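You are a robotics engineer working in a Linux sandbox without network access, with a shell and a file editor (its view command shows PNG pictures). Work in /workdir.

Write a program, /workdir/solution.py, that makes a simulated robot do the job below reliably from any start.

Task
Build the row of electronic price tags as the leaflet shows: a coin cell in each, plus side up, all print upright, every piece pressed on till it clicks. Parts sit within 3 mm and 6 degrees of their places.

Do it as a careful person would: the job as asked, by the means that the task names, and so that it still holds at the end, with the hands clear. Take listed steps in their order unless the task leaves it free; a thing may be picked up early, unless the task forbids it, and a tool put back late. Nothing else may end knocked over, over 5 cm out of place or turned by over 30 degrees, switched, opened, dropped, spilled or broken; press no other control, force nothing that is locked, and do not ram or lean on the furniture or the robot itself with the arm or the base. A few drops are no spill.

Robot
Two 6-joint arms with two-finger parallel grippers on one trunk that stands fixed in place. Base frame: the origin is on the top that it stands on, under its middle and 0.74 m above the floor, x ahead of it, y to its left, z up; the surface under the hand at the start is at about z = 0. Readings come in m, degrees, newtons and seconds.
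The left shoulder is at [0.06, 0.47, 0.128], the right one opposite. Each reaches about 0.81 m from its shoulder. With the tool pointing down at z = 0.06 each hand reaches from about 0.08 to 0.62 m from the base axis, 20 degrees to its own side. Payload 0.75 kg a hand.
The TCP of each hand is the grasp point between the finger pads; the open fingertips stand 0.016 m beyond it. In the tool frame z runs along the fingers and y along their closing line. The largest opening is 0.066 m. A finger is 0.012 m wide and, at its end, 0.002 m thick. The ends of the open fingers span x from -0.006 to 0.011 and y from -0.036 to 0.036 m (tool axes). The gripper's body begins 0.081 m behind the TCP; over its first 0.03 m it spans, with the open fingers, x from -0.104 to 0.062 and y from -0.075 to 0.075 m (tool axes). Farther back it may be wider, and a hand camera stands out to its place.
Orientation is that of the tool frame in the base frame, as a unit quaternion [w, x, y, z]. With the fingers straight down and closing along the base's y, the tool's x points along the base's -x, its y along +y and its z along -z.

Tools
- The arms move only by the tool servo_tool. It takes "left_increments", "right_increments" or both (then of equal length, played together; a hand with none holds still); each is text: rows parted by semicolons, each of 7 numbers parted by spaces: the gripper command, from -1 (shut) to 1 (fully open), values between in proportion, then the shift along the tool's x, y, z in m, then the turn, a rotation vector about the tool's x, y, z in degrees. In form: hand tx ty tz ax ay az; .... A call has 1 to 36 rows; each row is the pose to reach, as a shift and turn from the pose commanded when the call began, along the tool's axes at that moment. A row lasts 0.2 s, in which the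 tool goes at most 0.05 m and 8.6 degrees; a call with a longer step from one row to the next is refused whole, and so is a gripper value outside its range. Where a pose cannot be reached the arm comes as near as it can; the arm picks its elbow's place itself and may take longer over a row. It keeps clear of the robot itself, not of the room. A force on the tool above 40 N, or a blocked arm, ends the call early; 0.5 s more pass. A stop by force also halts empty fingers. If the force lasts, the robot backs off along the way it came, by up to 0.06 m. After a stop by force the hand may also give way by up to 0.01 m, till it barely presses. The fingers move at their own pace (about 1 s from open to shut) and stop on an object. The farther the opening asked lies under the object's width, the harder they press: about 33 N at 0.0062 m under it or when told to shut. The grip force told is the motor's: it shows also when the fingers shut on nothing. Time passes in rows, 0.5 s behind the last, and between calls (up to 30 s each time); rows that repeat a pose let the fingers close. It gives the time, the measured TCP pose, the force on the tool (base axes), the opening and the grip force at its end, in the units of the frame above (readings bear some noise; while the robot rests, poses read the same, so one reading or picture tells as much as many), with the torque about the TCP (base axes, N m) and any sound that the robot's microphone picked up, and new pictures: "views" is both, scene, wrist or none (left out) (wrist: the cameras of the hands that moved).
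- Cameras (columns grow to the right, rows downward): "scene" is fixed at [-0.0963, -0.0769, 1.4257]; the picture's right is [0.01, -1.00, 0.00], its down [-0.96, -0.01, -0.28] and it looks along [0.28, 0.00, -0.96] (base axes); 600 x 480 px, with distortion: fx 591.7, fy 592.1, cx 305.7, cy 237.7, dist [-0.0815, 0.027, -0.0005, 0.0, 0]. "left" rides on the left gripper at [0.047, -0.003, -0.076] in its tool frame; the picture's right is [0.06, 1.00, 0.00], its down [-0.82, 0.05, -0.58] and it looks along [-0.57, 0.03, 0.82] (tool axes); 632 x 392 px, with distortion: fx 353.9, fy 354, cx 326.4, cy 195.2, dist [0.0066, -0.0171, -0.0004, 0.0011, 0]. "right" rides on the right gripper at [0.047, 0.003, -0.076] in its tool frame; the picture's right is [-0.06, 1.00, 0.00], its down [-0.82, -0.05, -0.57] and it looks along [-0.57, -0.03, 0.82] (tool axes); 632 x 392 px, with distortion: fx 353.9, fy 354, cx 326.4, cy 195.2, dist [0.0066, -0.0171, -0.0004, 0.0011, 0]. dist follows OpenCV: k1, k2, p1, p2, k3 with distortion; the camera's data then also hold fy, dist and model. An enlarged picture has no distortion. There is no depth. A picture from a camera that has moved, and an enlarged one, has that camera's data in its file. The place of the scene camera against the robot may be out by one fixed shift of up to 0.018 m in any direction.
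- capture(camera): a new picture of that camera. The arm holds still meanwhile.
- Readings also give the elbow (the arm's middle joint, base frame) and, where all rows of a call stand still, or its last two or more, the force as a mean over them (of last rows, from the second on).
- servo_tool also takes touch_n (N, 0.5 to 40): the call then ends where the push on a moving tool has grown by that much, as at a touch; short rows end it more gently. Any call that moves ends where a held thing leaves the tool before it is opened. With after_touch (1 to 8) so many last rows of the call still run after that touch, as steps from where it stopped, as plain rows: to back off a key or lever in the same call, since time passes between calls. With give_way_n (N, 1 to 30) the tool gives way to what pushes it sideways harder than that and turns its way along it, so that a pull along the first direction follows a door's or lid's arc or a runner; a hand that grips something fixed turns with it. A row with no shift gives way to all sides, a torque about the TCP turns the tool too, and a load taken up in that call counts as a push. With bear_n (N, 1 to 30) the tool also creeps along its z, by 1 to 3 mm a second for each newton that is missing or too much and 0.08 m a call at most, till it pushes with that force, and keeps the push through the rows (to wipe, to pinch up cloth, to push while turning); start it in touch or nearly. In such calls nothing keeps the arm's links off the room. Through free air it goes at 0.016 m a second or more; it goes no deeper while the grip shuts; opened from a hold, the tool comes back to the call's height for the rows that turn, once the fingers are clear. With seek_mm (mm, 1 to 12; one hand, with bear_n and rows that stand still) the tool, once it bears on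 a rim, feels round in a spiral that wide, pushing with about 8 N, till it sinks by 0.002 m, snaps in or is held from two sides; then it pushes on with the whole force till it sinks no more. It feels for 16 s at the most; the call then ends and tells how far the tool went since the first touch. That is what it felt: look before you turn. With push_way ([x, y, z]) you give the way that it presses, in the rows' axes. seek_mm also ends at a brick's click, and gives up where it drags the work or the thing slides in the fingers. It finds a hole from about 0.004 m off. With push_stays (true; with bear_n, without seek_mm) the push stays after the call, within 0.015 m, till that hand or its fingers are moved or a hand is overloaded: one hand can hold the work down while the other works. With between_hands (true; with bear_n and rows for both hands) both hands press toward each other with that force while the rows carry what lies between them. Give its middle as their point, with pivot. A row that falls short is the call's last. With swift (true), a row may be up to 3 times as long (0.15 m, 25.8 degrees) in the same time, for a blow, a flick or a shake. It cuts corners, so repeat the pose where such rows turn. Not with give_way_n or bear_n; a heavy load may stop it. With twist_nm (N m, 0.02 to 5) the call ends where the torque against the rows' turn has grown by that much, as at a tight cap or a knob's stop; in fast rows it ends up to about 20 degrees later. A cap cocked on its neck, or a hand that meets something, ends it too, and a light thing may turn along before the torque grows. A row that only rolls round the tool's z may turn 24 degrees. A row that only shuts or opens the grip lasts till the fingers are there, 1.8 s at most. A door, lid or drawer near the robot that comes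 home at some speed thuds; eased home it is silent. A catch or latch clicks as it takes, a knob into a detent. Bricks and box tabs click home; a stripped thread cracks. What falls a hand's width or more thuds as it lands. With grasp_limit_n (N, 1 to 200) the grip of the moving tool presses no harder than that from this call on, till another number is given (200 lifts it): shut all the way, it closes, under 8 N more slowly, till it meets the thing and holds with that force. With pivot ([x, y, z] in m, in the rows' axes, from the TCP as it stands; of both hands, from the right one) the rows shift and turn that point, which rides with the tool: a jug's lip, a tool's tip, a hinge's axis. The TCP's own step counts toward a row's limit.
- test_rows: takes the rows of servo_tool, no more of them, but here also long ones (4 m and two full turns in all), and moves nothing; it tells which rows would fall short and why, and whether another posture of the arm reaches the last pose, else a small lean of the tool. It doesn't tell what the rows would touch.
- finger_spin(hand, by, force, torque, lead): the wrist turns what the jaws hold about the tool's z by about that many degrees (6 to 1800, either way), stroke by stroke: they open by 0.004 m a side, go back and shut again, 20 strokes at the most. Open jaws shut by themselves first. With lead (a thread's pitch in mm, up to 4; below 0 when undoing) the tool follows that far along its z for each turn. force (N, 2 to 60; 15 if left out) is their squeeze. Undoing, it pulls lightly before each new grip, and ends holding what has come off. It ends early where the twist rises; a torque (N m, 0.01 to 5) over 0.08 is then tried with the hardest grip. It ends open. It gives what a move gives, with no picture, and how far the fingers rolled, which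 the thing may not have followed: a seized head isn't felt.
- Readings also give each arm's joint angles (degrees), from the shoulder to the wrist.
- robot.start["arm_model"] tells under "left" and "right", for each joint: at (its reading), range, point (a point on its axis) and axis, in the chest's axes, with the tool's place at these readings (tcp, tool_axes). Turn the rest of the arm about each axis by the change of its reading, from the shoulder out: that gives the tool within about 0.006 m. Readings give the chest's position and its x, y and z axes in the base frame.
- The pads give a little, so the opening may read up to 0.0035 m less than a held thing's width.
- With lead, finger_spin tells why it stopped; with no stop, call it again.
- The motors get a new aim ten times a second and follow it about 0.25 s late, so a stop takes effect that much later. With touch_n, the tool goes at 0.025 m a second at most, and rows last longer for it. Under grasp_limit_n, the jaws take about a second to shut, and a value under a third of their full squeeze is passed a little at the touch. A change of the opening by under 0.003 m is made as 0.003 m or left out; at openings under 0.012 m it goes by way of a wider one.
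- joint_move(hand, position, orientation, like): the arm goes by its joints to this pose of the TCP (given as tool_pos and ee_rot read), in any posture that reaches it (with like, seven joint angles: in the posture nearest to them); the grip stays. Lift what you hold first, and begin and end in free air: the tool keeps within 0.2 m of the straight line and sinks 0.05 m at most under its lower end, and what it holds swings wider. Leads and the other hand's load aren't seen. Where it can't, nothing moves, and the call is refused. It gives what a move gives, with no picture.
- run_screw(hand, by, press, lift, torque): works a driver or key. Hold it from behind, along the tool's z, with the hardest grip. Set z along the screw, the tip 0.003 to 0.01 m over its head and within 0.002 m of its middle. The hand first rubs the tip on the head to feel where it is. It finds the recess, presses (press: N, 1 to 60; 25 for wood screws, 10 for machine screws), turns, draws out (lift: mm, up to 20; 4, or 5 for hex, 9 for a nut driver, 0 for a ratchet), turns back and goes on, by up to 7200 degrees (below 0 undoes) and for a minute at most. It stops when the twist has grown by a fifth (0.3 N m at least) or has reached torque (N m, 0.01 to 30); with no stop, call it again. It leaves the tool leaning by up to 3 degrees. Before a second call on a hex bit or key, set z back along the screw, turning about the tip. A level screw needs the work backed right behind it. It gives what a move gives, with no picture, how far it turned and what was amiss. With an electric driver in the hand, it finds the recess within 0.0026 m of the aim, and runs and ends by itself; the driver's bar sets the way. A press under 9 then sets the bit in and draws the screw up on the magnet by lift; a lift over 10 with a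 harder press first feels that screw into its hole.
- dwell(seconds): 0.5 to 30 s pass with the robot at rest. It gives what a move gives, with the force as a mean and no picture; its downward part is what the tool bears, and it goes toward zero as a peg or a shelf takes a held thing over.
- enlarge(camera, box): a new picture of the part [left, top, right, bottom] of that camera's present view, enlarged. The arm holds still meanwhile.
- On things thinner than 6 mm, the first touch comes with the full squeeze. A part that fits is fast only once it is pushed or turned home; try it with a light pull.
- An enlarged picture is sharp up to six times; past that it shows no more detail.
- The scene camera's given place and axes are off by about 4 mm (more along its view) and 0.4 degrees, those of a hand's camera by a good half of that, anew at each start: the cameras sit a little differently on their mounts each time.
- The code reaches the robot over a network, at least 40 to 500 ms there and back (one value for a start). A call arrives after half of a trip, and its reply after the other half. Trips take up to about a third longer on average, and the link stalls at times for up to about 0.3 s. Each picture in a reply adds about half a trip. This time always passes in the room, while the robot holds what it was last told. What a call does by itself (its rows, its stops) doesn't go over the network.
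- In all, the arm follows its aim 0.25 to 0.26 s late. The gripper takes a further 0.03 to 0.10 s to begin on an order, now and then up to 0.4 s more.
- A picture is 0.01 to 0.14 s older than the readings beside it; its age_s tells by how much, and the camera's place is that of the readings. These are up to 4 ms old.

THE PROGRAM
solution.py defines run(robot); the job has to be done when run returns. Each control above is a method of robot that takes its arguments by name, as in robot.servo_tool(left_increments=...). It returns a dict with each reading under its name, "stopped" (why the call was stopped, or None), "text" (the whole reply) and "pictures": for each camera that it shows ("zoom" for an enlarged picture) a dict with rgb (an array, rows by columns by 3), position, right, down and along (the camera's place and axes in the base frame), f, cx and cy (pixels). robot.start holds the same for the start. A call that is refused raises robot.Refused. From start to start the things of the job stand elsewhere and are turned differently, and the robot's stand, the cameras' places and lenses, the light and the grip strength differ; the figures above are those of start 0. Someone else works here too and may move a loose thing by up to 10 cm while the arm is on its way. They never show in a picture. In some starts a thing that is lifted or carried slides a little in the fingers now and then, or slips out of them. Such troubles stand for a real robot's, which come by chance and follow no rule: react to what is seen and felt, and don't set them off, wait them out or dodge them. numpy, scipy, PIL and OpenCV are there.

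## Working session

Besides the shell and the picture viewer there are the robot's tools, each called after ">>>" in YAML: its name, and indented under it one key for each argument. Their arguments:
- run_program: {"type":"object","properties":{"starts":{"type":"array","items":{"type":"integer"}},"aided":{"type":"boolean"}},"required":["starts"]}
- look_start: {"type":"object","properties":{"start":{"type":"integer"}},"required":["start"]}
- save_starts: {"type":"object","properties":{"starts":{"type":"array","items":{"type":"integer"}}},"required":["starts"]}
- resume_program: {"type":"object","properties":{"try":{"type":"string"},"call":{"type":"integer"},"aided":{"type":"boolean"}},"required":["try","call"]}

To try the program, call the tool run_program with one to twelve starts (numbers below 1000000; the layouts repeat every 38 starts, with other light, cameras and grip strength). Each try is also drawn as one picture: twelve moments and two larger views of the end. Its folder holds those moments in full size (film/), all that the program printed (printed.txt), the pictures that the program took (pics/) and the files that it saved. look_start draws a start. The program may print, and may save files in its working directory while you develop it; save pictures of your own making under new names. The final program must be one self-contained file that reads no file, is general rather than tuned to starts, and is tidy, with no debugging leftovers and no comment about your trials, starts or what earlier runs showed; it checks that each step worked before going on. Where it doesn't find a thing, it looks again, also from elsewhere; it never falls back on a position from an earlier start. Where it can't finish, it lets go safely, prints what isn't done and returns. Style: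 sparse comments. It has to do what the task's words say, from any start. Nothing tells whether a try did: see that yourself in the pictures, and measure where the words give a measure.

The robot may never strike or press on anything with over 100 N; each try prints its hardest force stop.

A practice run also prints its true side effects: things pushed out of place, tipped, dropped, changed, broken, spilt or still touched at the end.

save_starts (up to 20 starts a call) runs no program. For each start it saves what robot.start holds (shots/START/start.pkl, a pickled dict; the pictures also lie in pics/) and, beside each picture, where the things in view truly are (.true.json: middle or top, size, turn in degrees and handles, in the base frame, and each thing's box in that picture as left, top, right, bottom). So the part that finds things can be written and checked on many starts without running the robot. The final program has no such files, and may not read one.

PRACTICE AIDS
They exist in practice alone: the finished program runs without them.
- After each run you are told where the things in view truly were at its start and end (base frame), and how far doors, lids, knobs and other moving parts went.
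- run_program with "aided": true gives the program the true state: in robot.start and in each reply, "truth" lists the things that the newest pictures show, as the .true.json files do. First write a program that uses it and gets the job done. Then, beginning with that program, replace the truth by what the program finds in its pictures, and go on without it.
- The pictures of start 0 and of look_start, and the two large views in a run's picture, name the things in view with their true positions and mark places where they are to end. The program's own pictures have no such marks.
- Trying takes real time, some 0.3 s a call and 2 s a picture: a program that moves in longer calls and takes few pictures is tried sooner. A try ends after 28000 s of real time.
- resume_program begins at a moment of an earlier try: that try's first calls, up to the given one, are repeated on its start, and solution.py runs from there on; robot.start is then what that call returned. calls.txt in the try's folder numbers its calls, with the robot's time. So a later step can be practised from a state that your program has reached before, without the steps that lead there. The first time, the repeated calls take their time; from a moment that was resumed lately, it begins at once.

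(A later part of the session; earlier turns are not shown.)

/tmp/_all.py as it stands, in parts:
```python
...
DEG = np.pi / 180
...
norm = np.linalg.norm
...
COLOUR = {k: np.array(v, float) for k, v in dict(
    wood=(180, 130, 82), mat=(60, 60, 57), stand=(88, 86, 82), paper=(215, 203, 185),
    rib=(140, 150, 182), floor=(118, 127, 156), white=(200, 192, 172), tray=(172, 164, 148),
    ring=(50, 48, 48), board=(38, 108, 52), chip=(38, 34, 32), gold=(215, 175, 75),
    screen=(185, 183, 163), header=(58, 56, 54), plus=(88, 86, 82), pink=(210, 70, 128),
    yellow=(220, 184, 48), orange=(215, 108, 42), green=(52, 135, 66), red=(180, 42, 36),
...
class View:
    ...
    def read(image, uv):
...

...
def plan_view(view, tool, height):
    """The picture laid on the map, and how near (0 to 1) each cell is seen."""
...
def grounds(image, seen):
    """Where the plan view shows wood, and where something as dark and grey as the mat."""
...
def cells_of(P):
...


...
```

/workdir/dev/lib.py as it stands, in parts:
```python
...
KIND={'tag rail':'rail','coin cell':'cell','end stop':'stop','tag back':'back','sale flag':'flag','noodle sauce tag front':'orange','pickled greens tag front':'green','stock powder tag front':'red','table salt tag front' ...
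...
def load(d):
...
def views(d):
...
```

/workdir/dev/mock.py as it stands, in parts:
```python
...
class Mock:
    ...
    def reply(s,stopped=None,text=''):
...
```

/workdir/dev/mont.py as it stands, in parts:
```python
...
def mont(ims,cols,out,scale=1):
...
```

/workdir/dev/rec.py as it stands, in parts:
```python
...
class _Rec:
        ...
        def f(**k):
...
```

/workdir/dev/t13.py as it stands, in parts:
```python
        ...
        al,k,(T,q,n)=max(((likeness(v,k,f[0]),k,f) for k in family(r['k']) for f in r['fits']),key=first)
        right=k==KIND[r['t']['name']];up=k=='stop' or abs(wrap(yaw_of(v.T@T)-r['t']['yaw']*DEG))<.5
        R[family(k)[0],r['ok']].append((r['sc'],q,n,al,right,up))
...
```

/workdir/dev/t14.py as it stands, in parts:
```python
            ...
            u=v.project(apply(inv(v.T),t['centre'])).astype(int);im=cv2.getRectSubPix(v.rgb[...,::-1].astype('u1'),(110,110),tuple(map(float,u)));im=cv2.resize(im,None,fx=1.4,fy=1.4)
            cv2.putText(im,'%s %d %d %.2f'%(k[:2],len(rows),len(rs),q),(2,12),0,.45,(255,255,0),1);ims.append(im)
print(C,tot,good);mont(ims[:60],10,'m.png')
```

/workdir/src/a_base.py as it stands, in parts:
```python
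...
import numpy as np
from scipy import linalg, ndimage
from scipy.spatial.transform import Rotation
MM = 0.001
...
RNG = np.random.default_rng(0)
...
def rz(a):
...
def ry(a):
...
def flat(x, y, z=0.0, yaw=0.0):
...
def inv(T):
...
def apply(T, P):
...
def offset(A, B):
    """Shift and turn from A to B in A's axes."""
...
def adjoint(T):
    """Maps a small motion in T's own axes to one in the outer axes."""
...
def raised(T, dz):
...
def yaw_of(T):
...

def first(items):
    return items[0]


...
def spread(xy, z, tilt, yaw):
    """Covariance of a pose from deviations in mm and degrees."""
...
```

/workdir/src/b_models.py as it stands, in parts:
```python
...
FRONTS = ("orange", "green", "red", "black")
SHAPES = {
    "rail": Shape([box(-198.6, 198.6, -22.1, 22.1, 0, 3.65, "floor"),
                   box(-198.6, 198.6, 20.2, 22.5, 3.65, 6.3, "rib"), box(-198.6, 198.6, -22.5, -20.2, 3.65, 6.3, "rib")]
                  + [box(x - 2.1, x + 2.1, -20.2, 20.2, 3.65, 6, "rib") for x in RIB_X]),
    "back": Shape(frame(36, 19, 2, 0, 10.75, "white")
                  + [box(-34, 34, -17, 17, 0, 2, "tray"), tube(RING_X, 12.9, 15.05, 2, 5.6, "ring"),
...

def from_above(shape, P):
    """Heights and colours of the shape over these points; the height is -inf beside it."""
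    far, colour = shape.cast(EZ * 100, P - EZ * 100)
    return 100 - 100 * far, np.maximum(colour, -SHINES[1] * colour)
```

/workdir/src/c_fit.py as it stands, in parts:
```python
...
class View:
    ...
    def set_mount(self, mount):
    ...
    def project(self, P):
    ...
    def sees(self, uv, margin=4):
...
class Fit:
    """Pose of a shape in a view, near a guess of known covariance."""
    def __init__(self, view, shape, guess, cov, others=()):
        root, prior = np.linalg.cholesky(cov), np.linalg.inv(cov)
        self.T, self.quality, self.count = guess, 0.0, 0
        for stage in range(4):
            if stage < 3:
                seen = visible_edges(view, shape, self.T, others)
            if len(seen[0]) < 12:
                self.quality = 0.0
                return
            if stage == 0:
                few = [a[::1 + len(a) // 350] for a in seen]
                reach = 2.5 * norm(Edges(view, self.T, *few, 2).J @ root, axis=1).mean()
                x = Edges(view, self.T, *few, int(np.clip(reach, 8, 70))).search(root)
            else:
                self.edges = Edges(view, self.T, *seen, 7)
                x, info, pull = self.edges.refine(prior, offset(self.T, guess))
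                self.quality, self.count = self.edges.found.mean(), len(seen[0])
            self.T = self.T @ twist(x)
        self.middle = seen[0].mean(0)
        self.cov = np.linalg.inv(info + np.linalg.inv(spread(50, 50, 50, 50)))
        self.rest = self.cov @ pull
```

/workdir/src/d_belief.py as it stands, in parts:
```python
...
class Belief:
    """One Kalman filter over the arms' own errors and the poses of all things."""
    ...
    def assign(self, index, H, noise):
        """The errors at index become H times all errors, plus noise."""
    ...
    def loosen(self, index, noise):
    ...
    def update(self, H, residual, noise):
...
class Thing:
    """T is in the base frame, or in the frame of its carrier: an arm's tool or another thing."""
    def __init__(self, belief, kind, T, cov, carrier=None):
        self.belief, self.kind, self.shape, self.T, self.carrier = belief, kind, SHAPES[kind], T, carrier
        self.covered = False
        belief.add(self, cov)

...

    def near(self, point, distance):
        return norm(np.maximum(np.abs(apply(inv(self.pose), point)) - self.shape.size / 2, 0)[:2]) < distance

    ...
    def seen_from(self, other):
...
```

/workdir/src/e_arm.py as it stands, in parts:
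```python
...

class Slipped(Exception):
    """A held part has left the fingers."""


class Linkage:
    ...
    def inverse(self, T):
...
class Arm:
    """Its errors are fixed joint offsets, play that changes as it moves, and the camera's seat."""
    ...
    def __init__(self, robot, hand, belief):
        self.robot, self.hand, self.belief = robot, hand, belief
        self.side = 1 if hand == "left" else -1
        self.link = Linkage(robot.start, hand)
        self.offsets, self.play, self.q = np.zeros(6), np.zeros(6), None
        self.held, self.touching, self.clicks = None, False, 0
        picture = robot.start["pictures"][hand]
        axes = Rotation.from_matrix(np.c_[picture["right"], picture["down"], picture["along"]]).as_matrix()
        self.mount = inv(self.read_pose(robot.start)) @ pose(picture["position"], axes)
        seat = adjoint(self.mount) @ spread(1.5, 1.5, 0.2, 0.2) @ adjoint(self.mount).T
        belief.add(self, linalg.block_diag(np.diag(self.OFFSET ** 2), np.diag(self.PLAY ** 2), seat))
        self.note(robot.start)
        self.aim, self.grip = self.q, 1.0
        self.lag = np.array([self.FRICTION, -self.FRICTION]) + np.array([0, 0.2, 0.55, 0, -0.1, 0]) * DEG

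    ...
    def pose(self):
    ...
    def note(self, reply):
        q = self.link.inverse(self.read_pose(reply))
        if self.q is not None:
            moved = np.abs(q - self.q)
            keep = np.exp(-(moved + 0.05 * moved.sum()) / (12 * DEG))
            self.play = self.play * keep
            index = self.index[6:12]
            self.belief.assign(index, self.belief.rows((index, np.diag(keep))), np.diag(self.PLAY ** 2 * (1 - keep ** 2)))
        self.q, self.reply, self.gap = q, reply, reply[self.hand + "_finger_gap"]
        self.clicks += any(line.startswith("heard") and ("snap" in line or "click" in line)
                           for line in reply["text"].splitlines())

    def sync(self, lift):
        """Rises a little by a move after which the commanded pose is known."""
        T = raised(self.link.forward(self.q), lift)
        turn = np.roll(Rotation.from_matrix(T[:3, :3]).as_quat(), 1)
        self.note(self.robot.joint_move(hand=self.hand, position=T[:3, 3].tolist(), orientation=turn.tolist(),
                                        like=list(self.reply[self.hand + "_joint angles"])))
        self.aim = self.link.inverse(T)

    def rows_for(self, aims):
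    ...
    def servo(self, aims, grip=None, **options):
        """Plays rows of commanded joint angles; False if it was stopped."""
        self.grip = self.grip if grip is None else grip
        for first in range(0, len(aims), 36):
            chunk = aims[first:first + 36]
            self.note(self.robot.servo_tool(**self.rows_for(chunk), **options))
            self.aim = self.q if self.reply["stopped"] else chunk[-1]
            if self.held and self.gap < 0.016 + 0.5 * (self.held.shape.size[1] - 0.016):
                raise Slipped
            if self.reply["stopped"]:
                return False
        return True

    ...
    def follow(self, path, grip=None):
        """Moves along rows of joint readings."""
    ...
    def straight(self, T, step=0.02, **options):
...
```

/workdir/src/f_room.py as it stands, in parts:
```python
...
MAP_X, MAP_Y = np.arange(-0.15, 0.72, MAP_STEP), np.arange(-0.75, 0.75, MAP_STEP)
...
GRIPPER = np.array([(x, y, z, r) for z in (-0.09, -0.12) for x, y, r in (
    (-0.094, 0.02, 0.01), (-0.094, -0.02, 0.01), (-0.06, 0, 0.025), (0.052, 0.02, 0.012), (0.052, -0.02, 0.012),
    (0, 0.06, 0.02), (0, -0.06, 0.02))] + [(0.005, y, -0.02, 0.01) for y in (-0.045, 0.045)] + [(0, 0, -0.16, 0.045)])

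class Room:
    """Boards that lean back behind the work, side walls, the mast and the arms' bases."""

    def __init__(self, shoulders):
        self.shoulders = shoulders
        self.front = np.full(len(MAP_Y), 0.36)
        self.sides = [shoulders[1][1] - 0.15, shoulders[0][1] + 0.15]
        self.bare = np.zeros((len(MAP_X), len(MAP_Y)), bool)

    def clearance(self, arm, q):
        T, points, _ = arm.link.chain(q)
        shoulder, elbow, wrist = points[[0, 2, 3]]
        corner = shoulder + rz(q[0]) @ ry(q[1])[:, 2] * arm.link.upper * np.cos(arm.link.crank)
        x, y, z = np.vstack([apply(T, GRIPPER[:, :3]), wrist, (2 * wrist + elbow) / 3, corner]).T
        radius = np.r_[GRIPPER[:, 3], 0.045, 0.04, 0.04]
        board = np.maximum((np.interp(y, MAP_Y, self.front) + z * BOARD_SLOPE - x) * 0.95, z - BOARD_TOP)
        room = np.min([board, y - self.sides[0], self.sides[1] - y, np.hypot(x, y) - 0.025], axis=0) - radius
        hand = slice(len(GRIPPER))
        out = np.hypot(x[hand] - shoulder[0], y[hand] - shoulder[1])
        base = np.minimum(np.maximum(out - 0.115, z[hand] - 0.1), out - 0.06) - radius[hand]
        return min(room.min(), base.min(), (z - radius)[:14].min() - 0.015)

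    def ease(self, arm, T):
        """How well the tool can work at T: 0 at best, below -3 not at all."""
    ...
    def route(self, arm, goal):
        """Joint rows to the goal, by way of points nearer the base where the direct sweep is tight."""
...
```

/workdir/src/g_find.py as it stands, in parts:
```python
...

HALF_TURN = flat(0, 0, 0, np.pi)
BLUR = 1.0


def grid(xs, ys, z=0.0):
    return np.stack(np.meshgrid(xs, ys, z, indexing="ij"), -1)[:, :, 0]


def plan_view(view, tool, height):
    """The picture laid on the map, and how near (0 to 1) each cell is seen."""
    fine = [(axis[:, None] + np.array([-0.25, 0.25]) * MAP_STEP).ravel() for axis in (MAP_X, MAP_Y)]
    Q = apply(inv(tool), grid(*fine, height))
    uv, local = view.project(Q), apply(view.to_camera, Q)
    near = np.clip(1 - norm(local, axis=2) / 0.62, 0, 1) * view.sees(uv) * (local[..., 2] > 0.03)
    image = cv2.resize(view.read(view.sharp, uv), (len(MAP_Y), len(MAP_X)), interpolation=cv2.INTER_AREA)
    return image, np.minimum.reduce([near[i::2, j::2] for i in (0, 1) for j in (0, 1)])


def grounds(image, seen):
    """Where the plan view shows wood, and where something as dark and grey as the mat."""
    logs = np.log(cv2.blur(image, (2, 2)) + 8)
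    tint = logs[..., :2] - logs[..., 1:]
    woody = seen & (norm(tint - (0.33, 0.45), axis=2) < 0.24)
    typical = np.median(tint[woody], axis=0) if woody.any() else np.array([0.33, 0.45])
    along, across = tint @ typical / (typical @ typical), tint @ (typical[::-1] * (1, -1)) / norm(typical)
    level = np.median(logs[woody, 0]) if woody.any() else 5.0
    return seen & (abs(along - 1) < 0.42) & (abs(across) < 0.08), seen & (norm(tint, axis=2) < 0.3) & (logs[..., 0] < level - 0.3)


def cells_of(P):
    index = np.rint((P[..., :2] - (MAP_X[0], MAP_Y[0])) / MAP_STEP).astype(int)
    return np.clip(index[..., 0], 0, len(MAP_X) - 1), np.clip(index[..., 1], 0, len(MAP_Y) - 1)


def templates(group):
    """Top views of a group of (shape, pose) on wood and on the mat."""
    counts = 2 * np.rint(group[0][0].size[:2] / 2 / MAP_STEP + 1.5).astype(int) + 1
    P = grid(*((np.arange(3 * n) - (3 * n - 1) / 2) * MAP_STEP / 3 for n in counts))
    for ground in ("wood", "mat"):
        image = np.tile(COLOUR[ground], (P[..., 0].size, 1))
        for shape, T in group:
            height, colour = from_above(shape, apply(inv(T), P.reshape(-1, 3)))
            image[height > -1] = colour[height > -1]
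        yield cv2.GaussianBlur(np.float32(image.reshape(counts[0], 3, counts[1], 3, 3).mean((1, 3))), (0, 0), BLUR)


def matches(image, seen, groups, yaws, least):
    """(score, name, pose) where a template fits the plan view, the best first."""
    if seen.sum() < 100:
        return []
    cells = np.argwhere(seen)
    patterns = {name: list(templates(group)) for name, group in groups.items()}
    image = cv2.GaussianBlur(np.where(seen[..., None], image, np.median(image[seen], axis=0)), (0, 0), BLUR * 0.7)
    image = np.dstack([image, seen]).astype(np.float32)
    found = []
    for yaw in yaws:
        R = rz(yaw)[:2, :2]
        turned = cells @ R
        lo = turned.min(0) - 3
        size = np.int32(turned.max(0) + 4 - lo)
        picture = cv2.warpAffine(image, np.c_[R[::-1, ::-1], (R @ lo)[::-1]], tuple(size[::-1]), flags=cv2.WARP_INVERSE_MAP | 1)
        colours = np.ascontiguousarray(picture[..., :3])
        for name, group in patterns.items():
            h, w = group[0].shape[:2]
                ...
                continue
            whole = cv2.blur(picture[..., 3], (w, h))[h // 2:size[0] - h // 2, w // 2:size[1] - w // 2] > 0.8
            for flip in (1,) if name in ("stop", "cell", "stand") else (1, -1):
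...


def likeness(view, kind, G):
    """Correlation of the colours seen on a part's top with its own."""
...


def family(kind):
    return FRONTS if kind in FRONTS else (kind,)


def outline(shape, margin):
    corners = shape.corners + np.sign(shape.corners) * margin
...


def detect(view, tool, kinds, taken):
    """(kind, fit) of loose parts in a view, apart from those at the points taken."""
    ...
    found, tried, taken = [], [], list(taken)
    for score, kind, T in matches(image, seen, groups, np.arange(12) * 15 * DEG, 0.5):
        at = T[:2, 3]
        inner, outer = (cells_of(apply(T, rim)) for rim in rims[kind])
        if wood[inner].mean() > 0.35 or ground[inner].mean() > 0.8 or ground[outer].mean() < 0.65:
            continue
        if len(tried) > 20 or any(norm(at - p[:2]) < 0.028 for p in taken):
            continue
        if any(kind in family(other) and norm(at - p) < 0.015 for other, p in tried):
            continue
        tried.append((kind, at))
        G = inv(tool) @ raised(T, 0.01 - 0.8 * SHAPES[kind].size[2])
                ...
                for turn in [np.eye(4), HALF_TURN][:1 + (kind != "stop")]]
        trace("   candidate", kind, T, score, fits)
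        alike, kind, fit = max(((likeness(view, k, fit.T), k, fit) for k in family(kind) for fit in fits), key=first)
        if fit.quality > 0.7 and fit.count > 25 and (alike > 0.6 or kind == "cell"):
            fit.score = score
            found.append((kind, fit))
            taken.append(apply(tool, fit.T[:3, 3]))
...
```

View /workdir/dev/m.png

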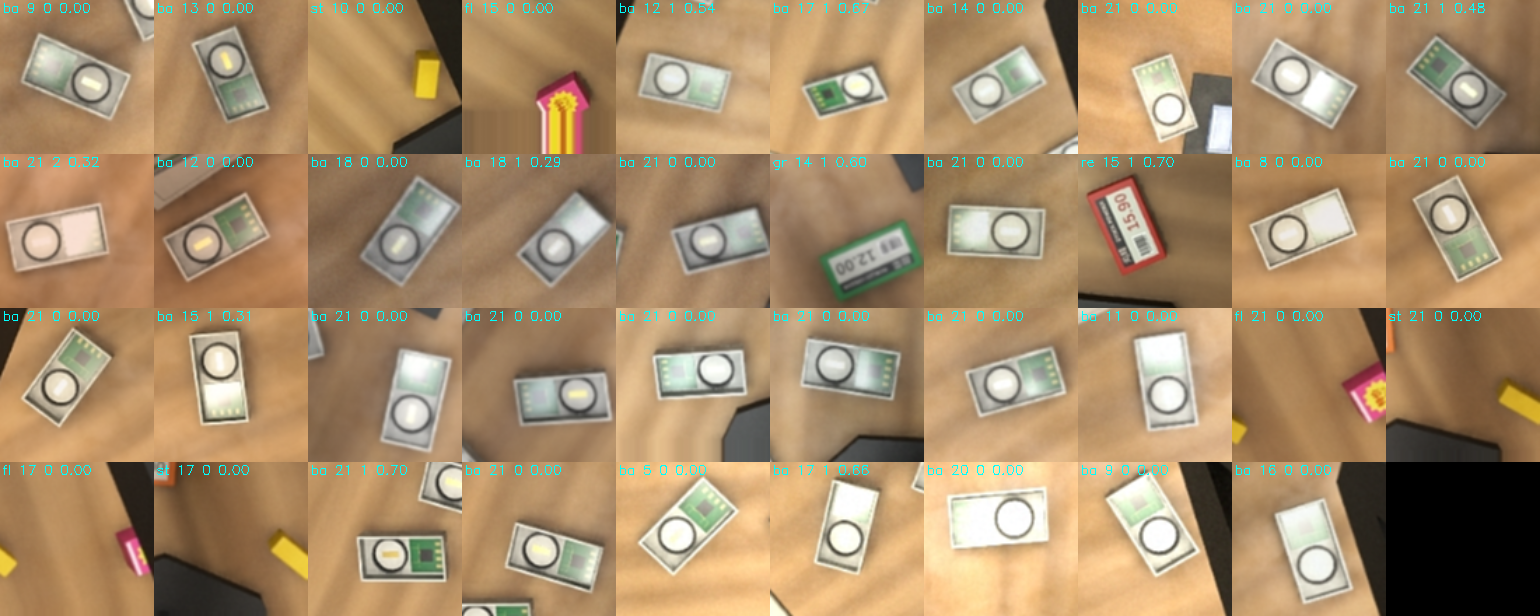

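```bash
cd /workdir && python3 - <<'EOF'
p='src/g_find.py';s=open(p).read()
s=s.replace('''    """Where the plan view shows wood, and where something as dark and grey as the mat."""''','''    """Where the plan view shows wood, and where the mat's dark grey or the rail's blue."""''')
s=s.replace('''    return seen & (abs(along - 1) < 0.42) & (abs(across) < 0.08), seen & (norm(tint, axis=2) < 0.3) & (logs[..., 0] < level - 0.3)
''','''    grey = (norm(tint, axis=2) < 0.3) & (logs[..., 0] < level - 0.3)
    return seen & (abs(along - 1) < 0.42) & (abs(across) < 0.08), seen & (grey | (along < -0.1))
''')
s=s.replace('''        image = np.tile(COLOUR[ground], (P[..., 0].size, 1))''','''        image = np.tile(np.r_[COLOUR[ground], WOOD_WEIGHT * (ground == "wood")], (P[..., 0].size, 1))''')
s=s.replace('''            image[height > -1] = colour[height > -1]''','''            image[height > -1] = np.pad(colour[height > -1], ((0, 0), (0, 1)))''')
s=s.replace("counts[1], 3, 3).mean((1, 3))), (0, 0), BLUR)","counts[1], 3, 4).mean((1, 3))), (0, 0), 1)")
s=s.replace("BLUR = 1.0","WOOD_WEIGHT = 150")
s=s.replace('''def matches(image, seen, groups, yaws, least):''','''def matches(image, wood, seen, groups, yaws, least):''')
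s=s.replace('''    image = cv2.GaussianBlur(np.where(seen[..., None], image, np.median(image[seen], axis=0)), (0, 0), BLUR * 0.7)
''','''    image = np.dstack([image, WOOD_WEIGHT * wood])
    image = cv2.GaussianBlur(np.where(seen[..., None], image, np.median(image[seen], axis=0)), (0, 0), 0.7)
''')
s=s.replace("picture[..., :3])","picture[..., :4])").replace("cv2.blur(picture[..., 3],","cv2.blur(picture[..., 4],")
s=s.replace("matches(image, seen, groups, np.arange(12)","matches(image, wood, seen, groups, np.arange(12)")
s=s.replace("ground[outer].mean() < 0.65","ground[outer].mean() < 0.75").replace("len(tried) > 20","len(tried) > 30")
s=s.replace('''        alike, kind, fit = max(((likeness(view, k, fit.T), k, fit) for k in family(kind) for fit in fits), key=first)
        if fit.quality > 0.7 and fit.count > 25 and (alike > 0.6 or kind == "cell"):''','''        alike, kind, fit = max(((likeness(view, k, fit.T), k, fit) for k in family(kind) for fit in fits), key=lambda c: c[0] + c[2].quality)
        if fit.quality > 0.8 and fit.count > 25 and alike > 0.75 or kind == "back" and fit.quality > 0.6:''')
open(p,'w').write(s)
EOF
cd dev; sed -i 's/for f in r\[.fits.\]),key=first)/for f in r["fits"]),key=lambda c:c[0]+c[2][1])/; s/^        right=k==/        if r["ok"] and q<max(f[1] for o in rows if o["ok"] and o["t"] is r["t"] for f in o["fits"])-.15:continue\n        right=k==/' t13.py; export OMP_NUM_THREADS=1; (python3 t11.py /tmp/ma.pkl /workdir/runs/018_start{7,10,20,24} /workdir/runs/009_start{0,2,3} &  python3 t11.py /tmp/mb.pkl /workdir/runs/009_start{5,9,12,13,17,19,25,31,34}; wait) | tail -2; python3 t13.py; python3 t14.py
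```

```text
_start31 4.2 s/view
_start34 3.3 s/view
Counter({'back': 141, 'orange': 125, 'stop': 78, 'flag': 33}) Counter({'flag': 14, 'back': 12, 'stop': 3})
('back', np.False_) 361 right 0.19 up 0.15
[[0.56, 0.63, 0.66, 0.76], [0.23, 0.37, 0.42, 0.55], [272.0, 318.0, 336.2, 367.0], [0.41, 0.52, 0.54, 0.61]]
('back', np.True_) 182 right 1.00 up 0.98
[[0.5, 0.53, 0.58, 0.83], [0.0, 0.6, 0.69, 0.84], [0.0, 191.86, 227.8, 288.0], [-0.07, 0.18, 0.47, 0.78]]
('flag', np.False_) 291 right 0.09 up 0.21
[[0.55, 0.62, 0.7, 0.75], [0.46, 0.75, 0.87, 0.93], [66.0, 80.0, 86.3, 100.0], [0.16, 0.58, 0.68, 0.87]]
('flag', np.True_) 25 right 1.00 up 1.00
[[0.53, 0.54, 0.58, 0.68], [0.88, 0.89, 0.9, 0.98], [53.0, 53.0, 56.8, 73.0], [0.73, 0.8, 0.84, 0.88]]
('orange', np.False_) 510 right 0.06 up 0.19
[[0.58, 0.67, 0.7, 0.81], [0.35, 0.58, 0.67, 0.95], [155.0, 182.0, 194.73, 217.0], [0.45, 0.69, 0.73, 0.91]]
('orange', np.True_) 182 right 0.95 up 0.98
[[0.51, 0.59, 0.69, 0.78], [0.23, 0.6, 0.82, 0.98], [89.0, 111.0, 127.1, 165.0], [0.52, 0.69, 0.82, 0.89]]
('stop', False) 382 right 0.15 up 1.00
[[0.54, 0.64, 0.69, 0.81], [0.33, 0.6, 0.7, 0.98], [44.5, 55.0, 59.0, 69.0], [0.42, 0.99, 1.0, 1.0]]
('stop', np.True_) 97 right 1.00 up 1.00
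[[0.53, 0.56, 0.6, 0.72], [0.25, 0.84, 0.89, 0.98], [20.0, 28.88, 33.0, 44.0], [0.0, 0.91, 0.96, 0.98]]
Counter({'other': 484, 'back': 266, 'rail': 237, 'cell': 228, 'stand': 172, 'flag': 45, 'orange': 32, 'red': 31, 'black': 24, 'green': 13, 'stop': 12}) Counter({'back': 141, 'orange': 125, 'stop': 78, 'flag': 33}) Counter({'orange': np.int64(124), 'back': np.int64(122), 'stop': np.int64(75), 'flag': np.int64(19)})
```

```bash
cd /workdir/dev && cat > t15.py <<'EOF'
from lib import *
O=pickle.load(open('/tmp/ma.pkl','rb'))+pickle.load(open('/tmp/mb.pkl','rb'));cache={};ims=[]
for d,i,rows,vis in O:
    if d not in cache:cache={d:[v for v in views(d) if v.T[2,3]>.2]}
    v=cache[d][i]
    for t in vis:
        k=KIND[t['name']];rs=[r for r in rows if r['ok'] and r['t'] is t];q=max([f[1] for r in rs for f in r['fits']]+[0])
        if q<=.6:
            im,near=plan_view(v,v.T,.01);w,m=grounds(im,near>0);c=im.copy();c[w]=(0,0,200);c[m]=(0,90,0);u=np.array(cells_of(np.array(t['centre'])))[::-1]
            im=np.vstack([cv2.resize(cv2.getRectSubPix(x[...,::-1].astype('u1'),(44,44),tuple(map(float,u))),None,fx=3,fy=3,interpolation=0) for x in(im,c)])
            cv2.putText(im,'%s %d %d %.2f'%(k[:2],len(rows),len(rs),q),(2,12),0,.45,(255,255,0),1);ims.append(im)
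mont(ims[:36],12,'m.png')
EOF
python3 t15.py
```

```text
(no output)
```

View /workdir/dev/m.png

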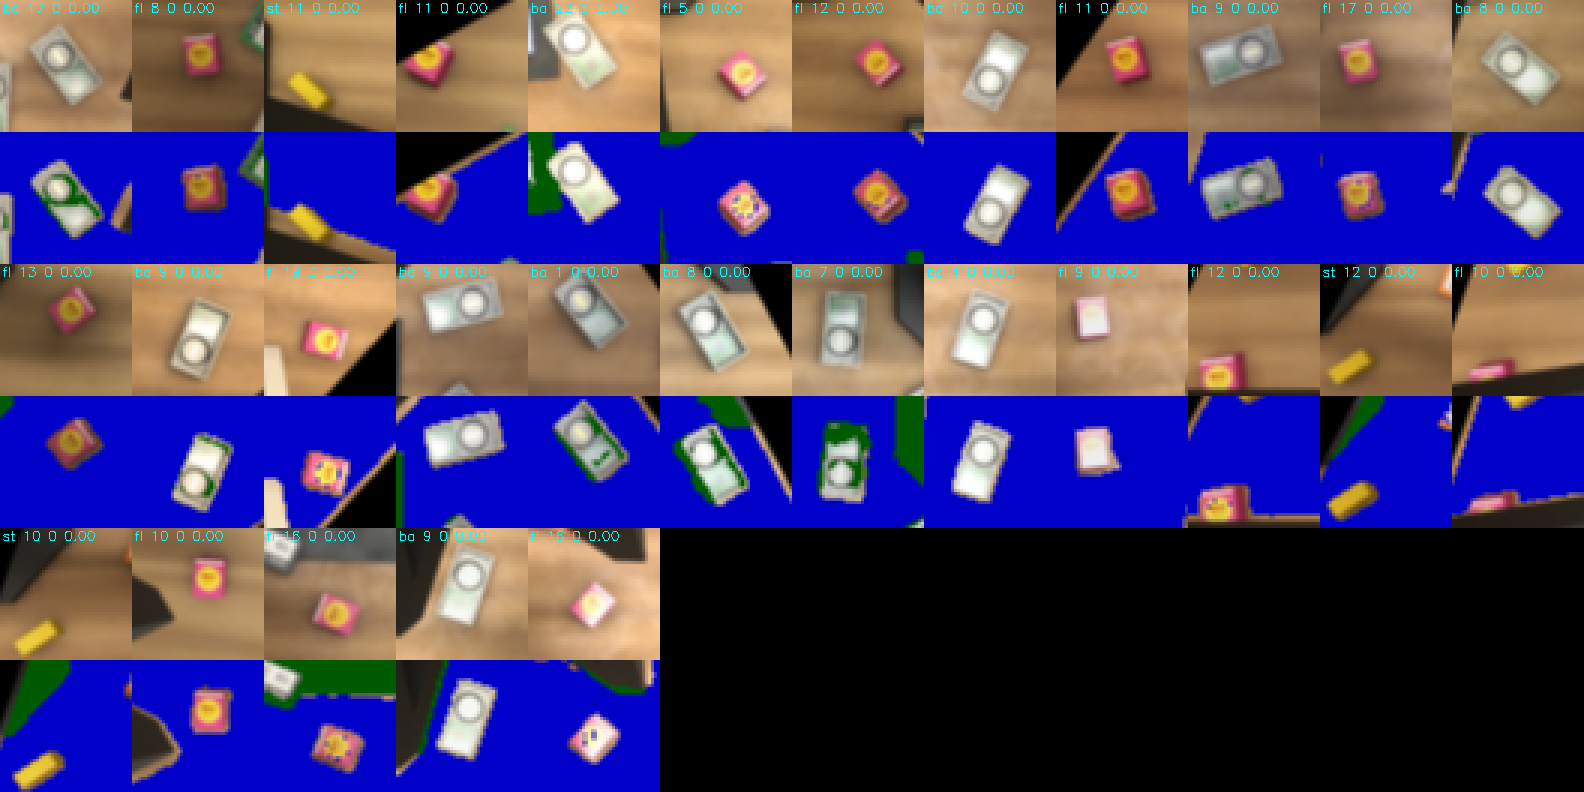

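```bash
cd /workdir && python3 - <<'EOF'
p='src/g_find.py';s=open(p).read()
s=s.replace("WOOD_WEIGHT = 150","WOOD_WEIGHT = 280").replace("np.log(cv2.blur(image, (2, 2)) + 8)","np.log(image + 8)")
s=s.replace("seen & (grey | (along < -0.1))","seen & (grey | (along < -0.1) & (abs(across) < 0.2))")
s=s.replace('''        if any(kind in family(other) and norm(at - p) < 0.015 for other, p in tried):
            continue
        tried.append((kind, at))''','''        if any(kind in family(other) and norm(at - U[:2, 3]) < 0.018 and abs(T[:, 0] @ U[:, 0]) > 0.9 for other, U in tried):
            continue
        tried.append((kind, T))''')
s=s.replace("np.arange(12) * 15 * DEG, 0.5)","np.arange(12) * 15 * DEG, 0.55)")
open(p,'w').write(s)
EOF
cd dev; export OMP_NUM_THREADS=1; (python3 t11.py /tmp/ma.pkl /workdir/runs/018_start{7,10,20,24} /workdir/runs/009_start{0,2,3} &  python3 t11.py /tmp/mb.pkl /workdir/runs/009_start{5,9,12,13,17,19,25,31,34}; wait) | tail -2; python3 t13.py; python3 t14.py
```

```text
_start31 3.1 s/view
_start34 3.1 s/view
Counter({'back': 141, 'orange': 125, 'stop': 78, 'flag': 33}) Counter({'stop': 3, 'flag': 3, 'orange': 1})
('back', False) 321 right 0.24 up 0.14
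[[0.61, 0.72, 0.75, 0.86], [0.24, 0.37, 0.42, 0.47], [263.0, 311.0, 342.0, 369.0], [0.32, 0.49, 0.52, 0.56]]
('back', np.True_) 204 right 1.00 up 0.97
[[0.56, 0.6, 0.71, 0.88], [0.26, 0.46, 0.67, 0.83], [134.0, 198.27, 231.3, 289.5], [-0.13, 0.01, 0.16, 0.76]]
('flag', np.False_) 1298 right 0.07 up 0.17
[[0.63, 0.73, 0.78, 0.84], [0.37, 0.66, 0.77, 1.0], [66.0, 82.0, 88.0, 98.0], [0.12, 0.54, 0.66, 0.9]]
('flag', np.True_) 45 right 1.00 up 0.98
[[0.59, 0.61, 0.64, 0.69], [0.38, 0.42, 0.76, 0.99], [44.0, 45.32, 52.0, 70.0], [0.32, 0.44, 0.48, 0.87]]
('orange', False) 475 right 0.06 up 0.20
[[0.62, 0.78, 0.81, 0.85], [0.33, 0.57, 0.65, 1.0], [157.0, 184.0, 196.0, 217.0], [0.41, 0.65, 0.71, 0.91]]
('orange', np.True_) 183 right 0.97 up 0.97
[[0.55, 0.6, 0.69, 0.83], [0.48, 0.59, 0.76, 0.99], [97.0, 115.38, 131.0, 164.0], [0.49, 0.71, 0.83, 0.89]]
('stop', False) 1014 right 0.12 up 1.00
[[0.6, 0.67, 0.75, 0.83], [0.32, 0.59, 0.7, 1.0], [44.0, 55.0, 59.0, 67.0], [0.33, 0.91, 0.99, 1.0]]
('stop', np.True_) 98 right 1.00 up 1.00
[[0.55, 0.6, 0.64, 0.78], [0.5, 0.87, 0.89, 0.98], [20.0, 27.37, 33.7, 45.0], [0.0, 0.89, 0.96, 0.98]]
Counter({'other': 750, 'back': 600, 'cell': 549, 'stand': 380, 'red': 144, 'green': 140, 'rail': 127, 'orange': 124, 'black': 114, 'flag': 111, 'stop': 69}) Counter({'back': 141, 'orange': 125, 'stop': 78, 'flag': 33}) Counter({'back': np.int64(131), 'orange': np.int64(121), 'stop': np.int64(74), 'flag': np.int64(29)})
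```

```bash
cd /workdir && python3 - <<'EOF'
def sub(p,*pairs):
    s=open(p).read()
    for a,b in pairs:
        assert s.count(a)==1,(p,a,s.count(a))
        s=s.replace(a,b)
    open(p,'w').write(s)

sub('src/a_base.py',('''def first(items):''','''HALF_TURN = flat(0, 0, 0, np.pi)


def first(items):'''),('from scipy import linalg, ndimage','from scipy import linalg, ndimage, special'))
sub('src/b_models.py',('''def from_above(''','''def family(kind):
    return FRONTS if kind in FRONTS else (kind,)


def from_above('''))
s=open('src/g_find.py').read()
i,j=s.index('def likeness('),s.index('def outline(')
like=s[i:s.index('def family(')]
s=s[:i]+s[j:]
g=s[s.index('def grid('):s.index('def plan_view(')]
c=s[s.index('def cells_of('):s.index('def templates(')]
s=s.replace(g,'').replace(c,'').replace("HALF_TURN = flat(0, 0, 0, np.pi)\n","")
s=s.replace('''        trace("   candidate", kind, T, score, fits)\n''','').replace("            fit.score = score\n","            fit.merit = alike + fit.quality\n")
open('src/g_find.py','w').write(s)
open('src/a_base.py','a').write('\n\n'+g.rstrip()+'\n')
open('src/c_fit.py','a').write('\n\n'+like.rstrip()+'\n')

sub('src/d_belief.py',('''        self.covered = False
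''','''        self.covered, self.seat, self.merit = False, None, 0.0
        self.votes = 0.1 * np.outer([other == kind for other in family(kind)], (1, 0))
'''),('''    def near(self, point, distance):''','''    def turn_round(self):
        self.T, self.votes = self.T @ HALF_TURN, self.votes[:, ::-1]
        self.belief.assign(self.index, self.belief.rows((self.index, adjoint(HALF_TURN))), 0)

    def recognise(self, view, G):
        """Adds a view's say on its colour and on which way up its print lies."""
        weight = min(1, 0.15 / norm(G[:3, 3] - view.mount[:3, 3]))
        self.votes += [[weight * likeness(view, kind, G @ turn) for turn in (np.eye(4), HALF_TURN)] for kind in family(self.kind)]

    def settle(self):
        which, turned = np.unravel_index(self.votes.argmax(), self.votes.shape)
        self.kind = family(self.kind)[which]
        self.shape = SHAPES[self.kind]
        if turned:
            self.turn_round()

    def near(self, point, distance):'''))

sub('src/e_arm.py',('''class Slipped(Exception):
    """A held part has left the fingers."""
''','''class Mishap(Exception):
    """A step went wrong, and the job may go on once the arm is free."""
'''),('''        self.held, self.touching, self.clicks = None, False, 0
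''','''        self.held, self.held_width, self.touching, self.astray, self.clicks = None, 0.0, False, True, 0
'''),('''        self.clicks += any(line.startswith("heard") and ("snap" in line or "click" in line)
                           for line in reply["text"].splitlines())
''','''        heard = " ".join(line for line in reply["text"].splitlines() if line.startswith("heard"))
        self.clicks += ("snap" in heard or "click" in heard) - ("pop" in heard)

    @property
    def slipped(self):
        return self.held is not None and self.gap < self.held_width * 0.7
'''),('''        self.aim = self.link.inverse(T)
''','''        self.aim, self.astray, self.touching = self.link.inverse(T), False, False
'''),('''            if self.held and self.gap < 0.016 + 0.5 * (self.held.shape.size[1] - 0.016):
                raise Slipped
''','''            if self.slipped or "out of reach" in self.reply["text"] or self.reply["stopped"] and not self.touching:
                self.astray = True
                raise Mishap("the part slipped" if self.slipped else "the arm was held up")
'''))

sub('src/f_room.py',('''

class Room:''','''# The same for the robot's own guard, which keeps the gripper off the arm's base.
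HULL = np.array([(x, side * y, z, r) for side in (1, -1) for x, y, z, r in (
    (1, 36, -30, 10), (17, 54, -70, 0), (-81, 31, -115, 1), (-95, 30, -154, 2), (45, 3, -83, 4), (44, 33, -118, 3),
    (-4, 46, -87, 18), (-12, 0, -151, 30))]) * MM


'''+c+'''def paint(mask, thing, value):
    cv2.fillConvexPoly(mask.view(np.uint8), np.int32(cells_of(apply(thing.pose, thing.shape.corners)))[::-1].T.copy(), value)


class Room:'''),('''    def clearance(self, arm, q):''','''    def learn(self, wood, things):
        """The room reaches as far as the table's top and the things on it were seen."""
        labels = ndimage.label(ndimage.binary_opening(wood, iterations=2))[0]
        self.bare = labels == np.bincount(labels.ravel(), minlength=2)[1:].argmax() + 1
        table = self.bare.copy()
        for thing in things:
            paint(table, thing, 1)
        far = ndimage.maximum_filter1d((table * MAP_X[:, None]).max(0), 7)
        self.front = np.maximum(ndimage.minimum_filter1d(far, 21), 0.36)
        wide = MAP_Y[table.sum(0) > 20]
        self.sides = [np.min(wide - 0.01, initial=-0.6), np.max(wide + 0.01, initial=0.6)]

    def clearance(self, arm, q):'''),('''        hand = slice(len(GRIPPER))
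        out = np.hypot(x[hand] - shoulder[0], y[hand] - shoulder[1])
        base = np.minimum(np.maximum(out - 0.115, z[hand] - 0.1), out - 0.06) - radius[hand]
        return min(room.min(), base.min(), (z - radius)[:14].min() - 0.015)
''','''        hull = apply(T, HULL[:, :3])
        out = norm(hull[:, :2] - shoulder[:2], axis=1)
        base = (np.minimum(np.maximum(out - 0.127, hull[:, 2] - 0.086), out - 0.06) - HULL[:, 3]).min() - 0.007
        return min(room.min(), 1.5 * base, 4 * base, (z - radius)[:14].min() - 0.015)
'''))
EOF
cat > src/h_eyes.py <<'EOF'


# ---------------------------------------------------------------- keeping track of the things

TRAVEL = 0.05
PARTS = {"back": 4, "cell": 4, "flag": 1, "stop": 2, **{colour: 1 for colour in FRONTS}}
# Tool poses that show one arm's side of the table: bearing, reach, height, lean, roll.
SURVEY = np.array([(15, 0.34, 0.36, 30, -150), (45, 0.5, 0.36, 40, -150), (75, 0.42, 0.3, 15, -150), (60, 0.34, 0.3, 15, -150),
                   (35, 0.36, 0.3, 0, 0), (45, 0.34, 0.3, 15, 150), (15, 0.42, 0.36, 30, 150)])


def trace(*words):
    pass


class Scene:
    """Moves the arms about and looks."""

    def __init__(self, robot):
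        self.robot, self.belief = robot, Belief()
        self.arms = [Arm(robot, hand, self.belief) for hand in ("left", "right")]
        self.room = Room([arm.link.shoulder for arm in self.arms])
        self.things, self.rail, self.stand, self.active, self.surveys = [], None, None, None, 0

    def loose(self, kinds):
        return [thing for thing in self.things if thing.kind in kinds and thing.carrier is None]

    def travel(self, arm, T):
        low = TRAVEL + 0.02 - arm.pose[2, 3]
        if low > 0.01:
            arm.straight(raised(arm.pose, low))
        arm.follow(self.room.route(arm, arm.link.inverse(raised(T, max(0, TRAVEL + 0.02 - T[2, 3])))))

    def rest(self, arm):
        self.travel(arm, pose(arm.link.shoulder * (1, 1, 0) + (0.22, 0, 0.25), ry(np.pi)))

    def use(self, arm):
        if self.active not in (None, arm):
            self.rest(self.active)
        self.active = arm
        if arm.astray:
            arm.sync(0.03)

    def expected(self, arm, thing):
        G, H = thing.seen_from(arm)
        return G, H - adjoint(inv(G)) @ self.belief.rows((arm.index[12:], np.eye(6)))

    def news(self, arm, thing, fit):
        """What the fit tells the filter: slopes, residual and noise."""
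        G, H = self.expected(arm, thing)
        return H, offset(G, fit.T) + fit.rest, fit.noise

    def measure(self, arm, view, thing):
        """Fits the thing where it is expected and learns from it; None if it isn't seen there."""
        G, H = self.expected(arm, thing)
        view.set_mount(arm.mount)
        to_tool, long = inv(arm.pose), thing in (self.rail, self.stand)
        others = [(other.shape, to_tool @ other.pose) for other in self.things if other is not thing and (
            other is arm.held or other.near(thing.pose[:3, 3], 0.06) or thing.near(other.pose[:3, 3], 0.04))]
        fit = Fit(view, thing.shape, G, 2 * self.belief.spread(H) + spread(0.7, 0.7, 0.7, 0.2 if long else 0.7), others)
        if fit.quality < 0.55 or fit.count < 30:
            trace("   lost", thing.kind, round(fit.quality, 2), fit.count)
            return None
        news = self.news(arm, thing, fit)
        trace("   see", thing.kind, round(fit.quality, 2), fit.count, news[1], round(self.belief.surprise(*news)))
        if self.belief.surprise(*news) > 25:
            self.belief.loosen(thing.index, 3 * np.diag(news[1] ** 2) + spread(1, 0.5, 0.5, 1))
        self.belief.update(*news)
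        if thing.carrier is None and thing.kind in PARTS and thing.kind != "stop":
            thing.recognise(view, fit.T)
            thing.settle()
        return fit

    def look(self, arm):
        """Measures what is near and in view; gives the things that were found."""
        view, found = arm.view(), []
        if arm.held:
            self.belief.loosen(arm.held.index, spread(0.3, 0.3, 0.5, 0.2))
        eye = apply(arm.pose, arm.mount[:3, 3])
        for thing in sorted(self.things, key=lambda t: (t is not arm.held, norm(t.pose[:3, 3] - eye))):
            P = apply(inv(arm.pose) @ thing.pose, thing.shape.points[::7])
            shown = view.sees(view.project(P)) & (norm(P - arm.mount[:3, 3], axis=1) < 0.25)
            if shown.mean() > (0.1 if thing is self.rail else 0.4) and not thing.covered and self.measure(arm, view, thing):
                found.append(thing)
        return found

    def take_in(self, arm, view, kinds):
        """Notes the loose parts that a view from high up shows."""
        taken = [thing.pose[:3, 3] for thing in self.things if thing.carrier is not None]
        for kind, fit in sorted(detect(view, arm.pose, kinds, taken), key=lambda found: -found[1].merit):
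            T = arm.pose @ fit.T
            twins = [thing for thing in self.loose(family(kind)) if thing.near(T[:3, 3], 0.06)]
            for twin in twins:
                if twin.pose[:3, 0] @ T[:3, 0] < 0:
                    twin.turn_round()
            surprise, thing = min(((self.belief.surprise(*self.news(arm, twin, fit)), twin) for twin in twins), key=first, default=(np.inf, None))
            if surprise > 30:
                thing = Thing(self.belief, kind, flat(*T[:2, 3], 0.001, yaw_of(T)), spread(100, 2.5, 5, 30))
                thing.T = thing.T @ pose()
                if self.belief.surprise(*self.news(arm, thing, fit)) < 30:
                    self.things.append(thing)
            trace("   found", kind, T[:3, 3].round(3), round(fit.merit, 2), round(surprise, 1), thing in self.things)
            if thing in self.things:
                self.belief.update(*self.news(arm, thing, fit))
                thing.merit += fit.merit - 1
                thing.recognise(view, fit.T)
            for twin in twins + [thing]:
                twin.settle()

    def weed(self):
        """Of loose parts that overlap, or are too many of their kind, keeps the best attested."""
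        kept = []
        for thing in sorted(self.loose(PARTS), key=lambda t: -t.merit):
            if any(other.near(thing.pose[:3, 3], 0.008) or thing.near(other.pose[:3, 3], 0.008) for other in kept):
                self.things.remove(thing)
            else:
                kept.append(thing)

    def locate(self, shots, picture, group, yaws):
        """The rail or the stand, found in the joined plan views and fitted in the single ones."""
        kind, riders = group[0], group[1:]
        for _, _, T in matches(*picture, {kind: [(SHAPES[kind], np.eye(4)), *riders]}, yaws, 0.35)[:1]:
            if T[1, 0] > 0:
                T = T @ HALF_TURN
            thing = Thing(self.belief, kind, raised(T, 0.0015), spread(7, 2, 1, 2))
            self.things.append(thing)
            return thing

    def survey(self, kinds):
        """Looks the whole table over, each time from other places."""
        shots = []
        for arm in self.arms[::-1 if self.active is self.arms[1] else 1]:
            self.use(arm)
            arm.grip = 1.0
            for row in SURVEY:
                bearing, reach, height, lean, roll = row + RNG.uniform(-1, 1, 5) * (10, 0.03, 0, 6, 12) * (self.surveys > 0)
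                R = rz(-arm.side * bearing * DEG)
                T = pose(arm.link.shoulder * (1, 1, 0) + R @ (reach, 0, height), R @ ry(np.pi - lean * DEG) @ rz(-arm.side * roll * DEG))
                if self.surveys == 0 or self.room.ease(arm, T) > -1:
                    self.travel(arm, T)
                    shots.append((arm, arm.reply, arm.view()))
                    self.take_in(arm, shots[-1][2], kinds)
        self.surveys += 1
        self.weed()
        self.map_out(shots)
EOF
python3 - <<'EOF'
p='/workdir/src/c_fit.py';s=open(p).read()
a='''        self.middle = seen[0].mean(0)
        self.cov = np.linalg.inv(info + np.linalg.inv(spread(50, 50, 50, 50)))
        self.rest = self.cov @ pull
'''
b='''        cov = np.linalg.inv(info + np.linalg.inv(spread(50, 50, 50, 50)))
        ray = seen[0].mean(0) - apply(inv(self.T), view.mount[:3, 3])
        self.rest, self.noise = cov @ pull, cov + spread(0.15, 0.15, 0.4, 0.15)
        self.noise[:3, :3] += np.outer(ray, ray) * (norm(ray) / view.f[0] / min(shape.size.max(), 0.07)) ** 2
'''
assert a in s;open(p,'w').write(s.replace(a,b))
EOF
mv src/h_job.py src/i_job.py
```

```text
(no output)
```

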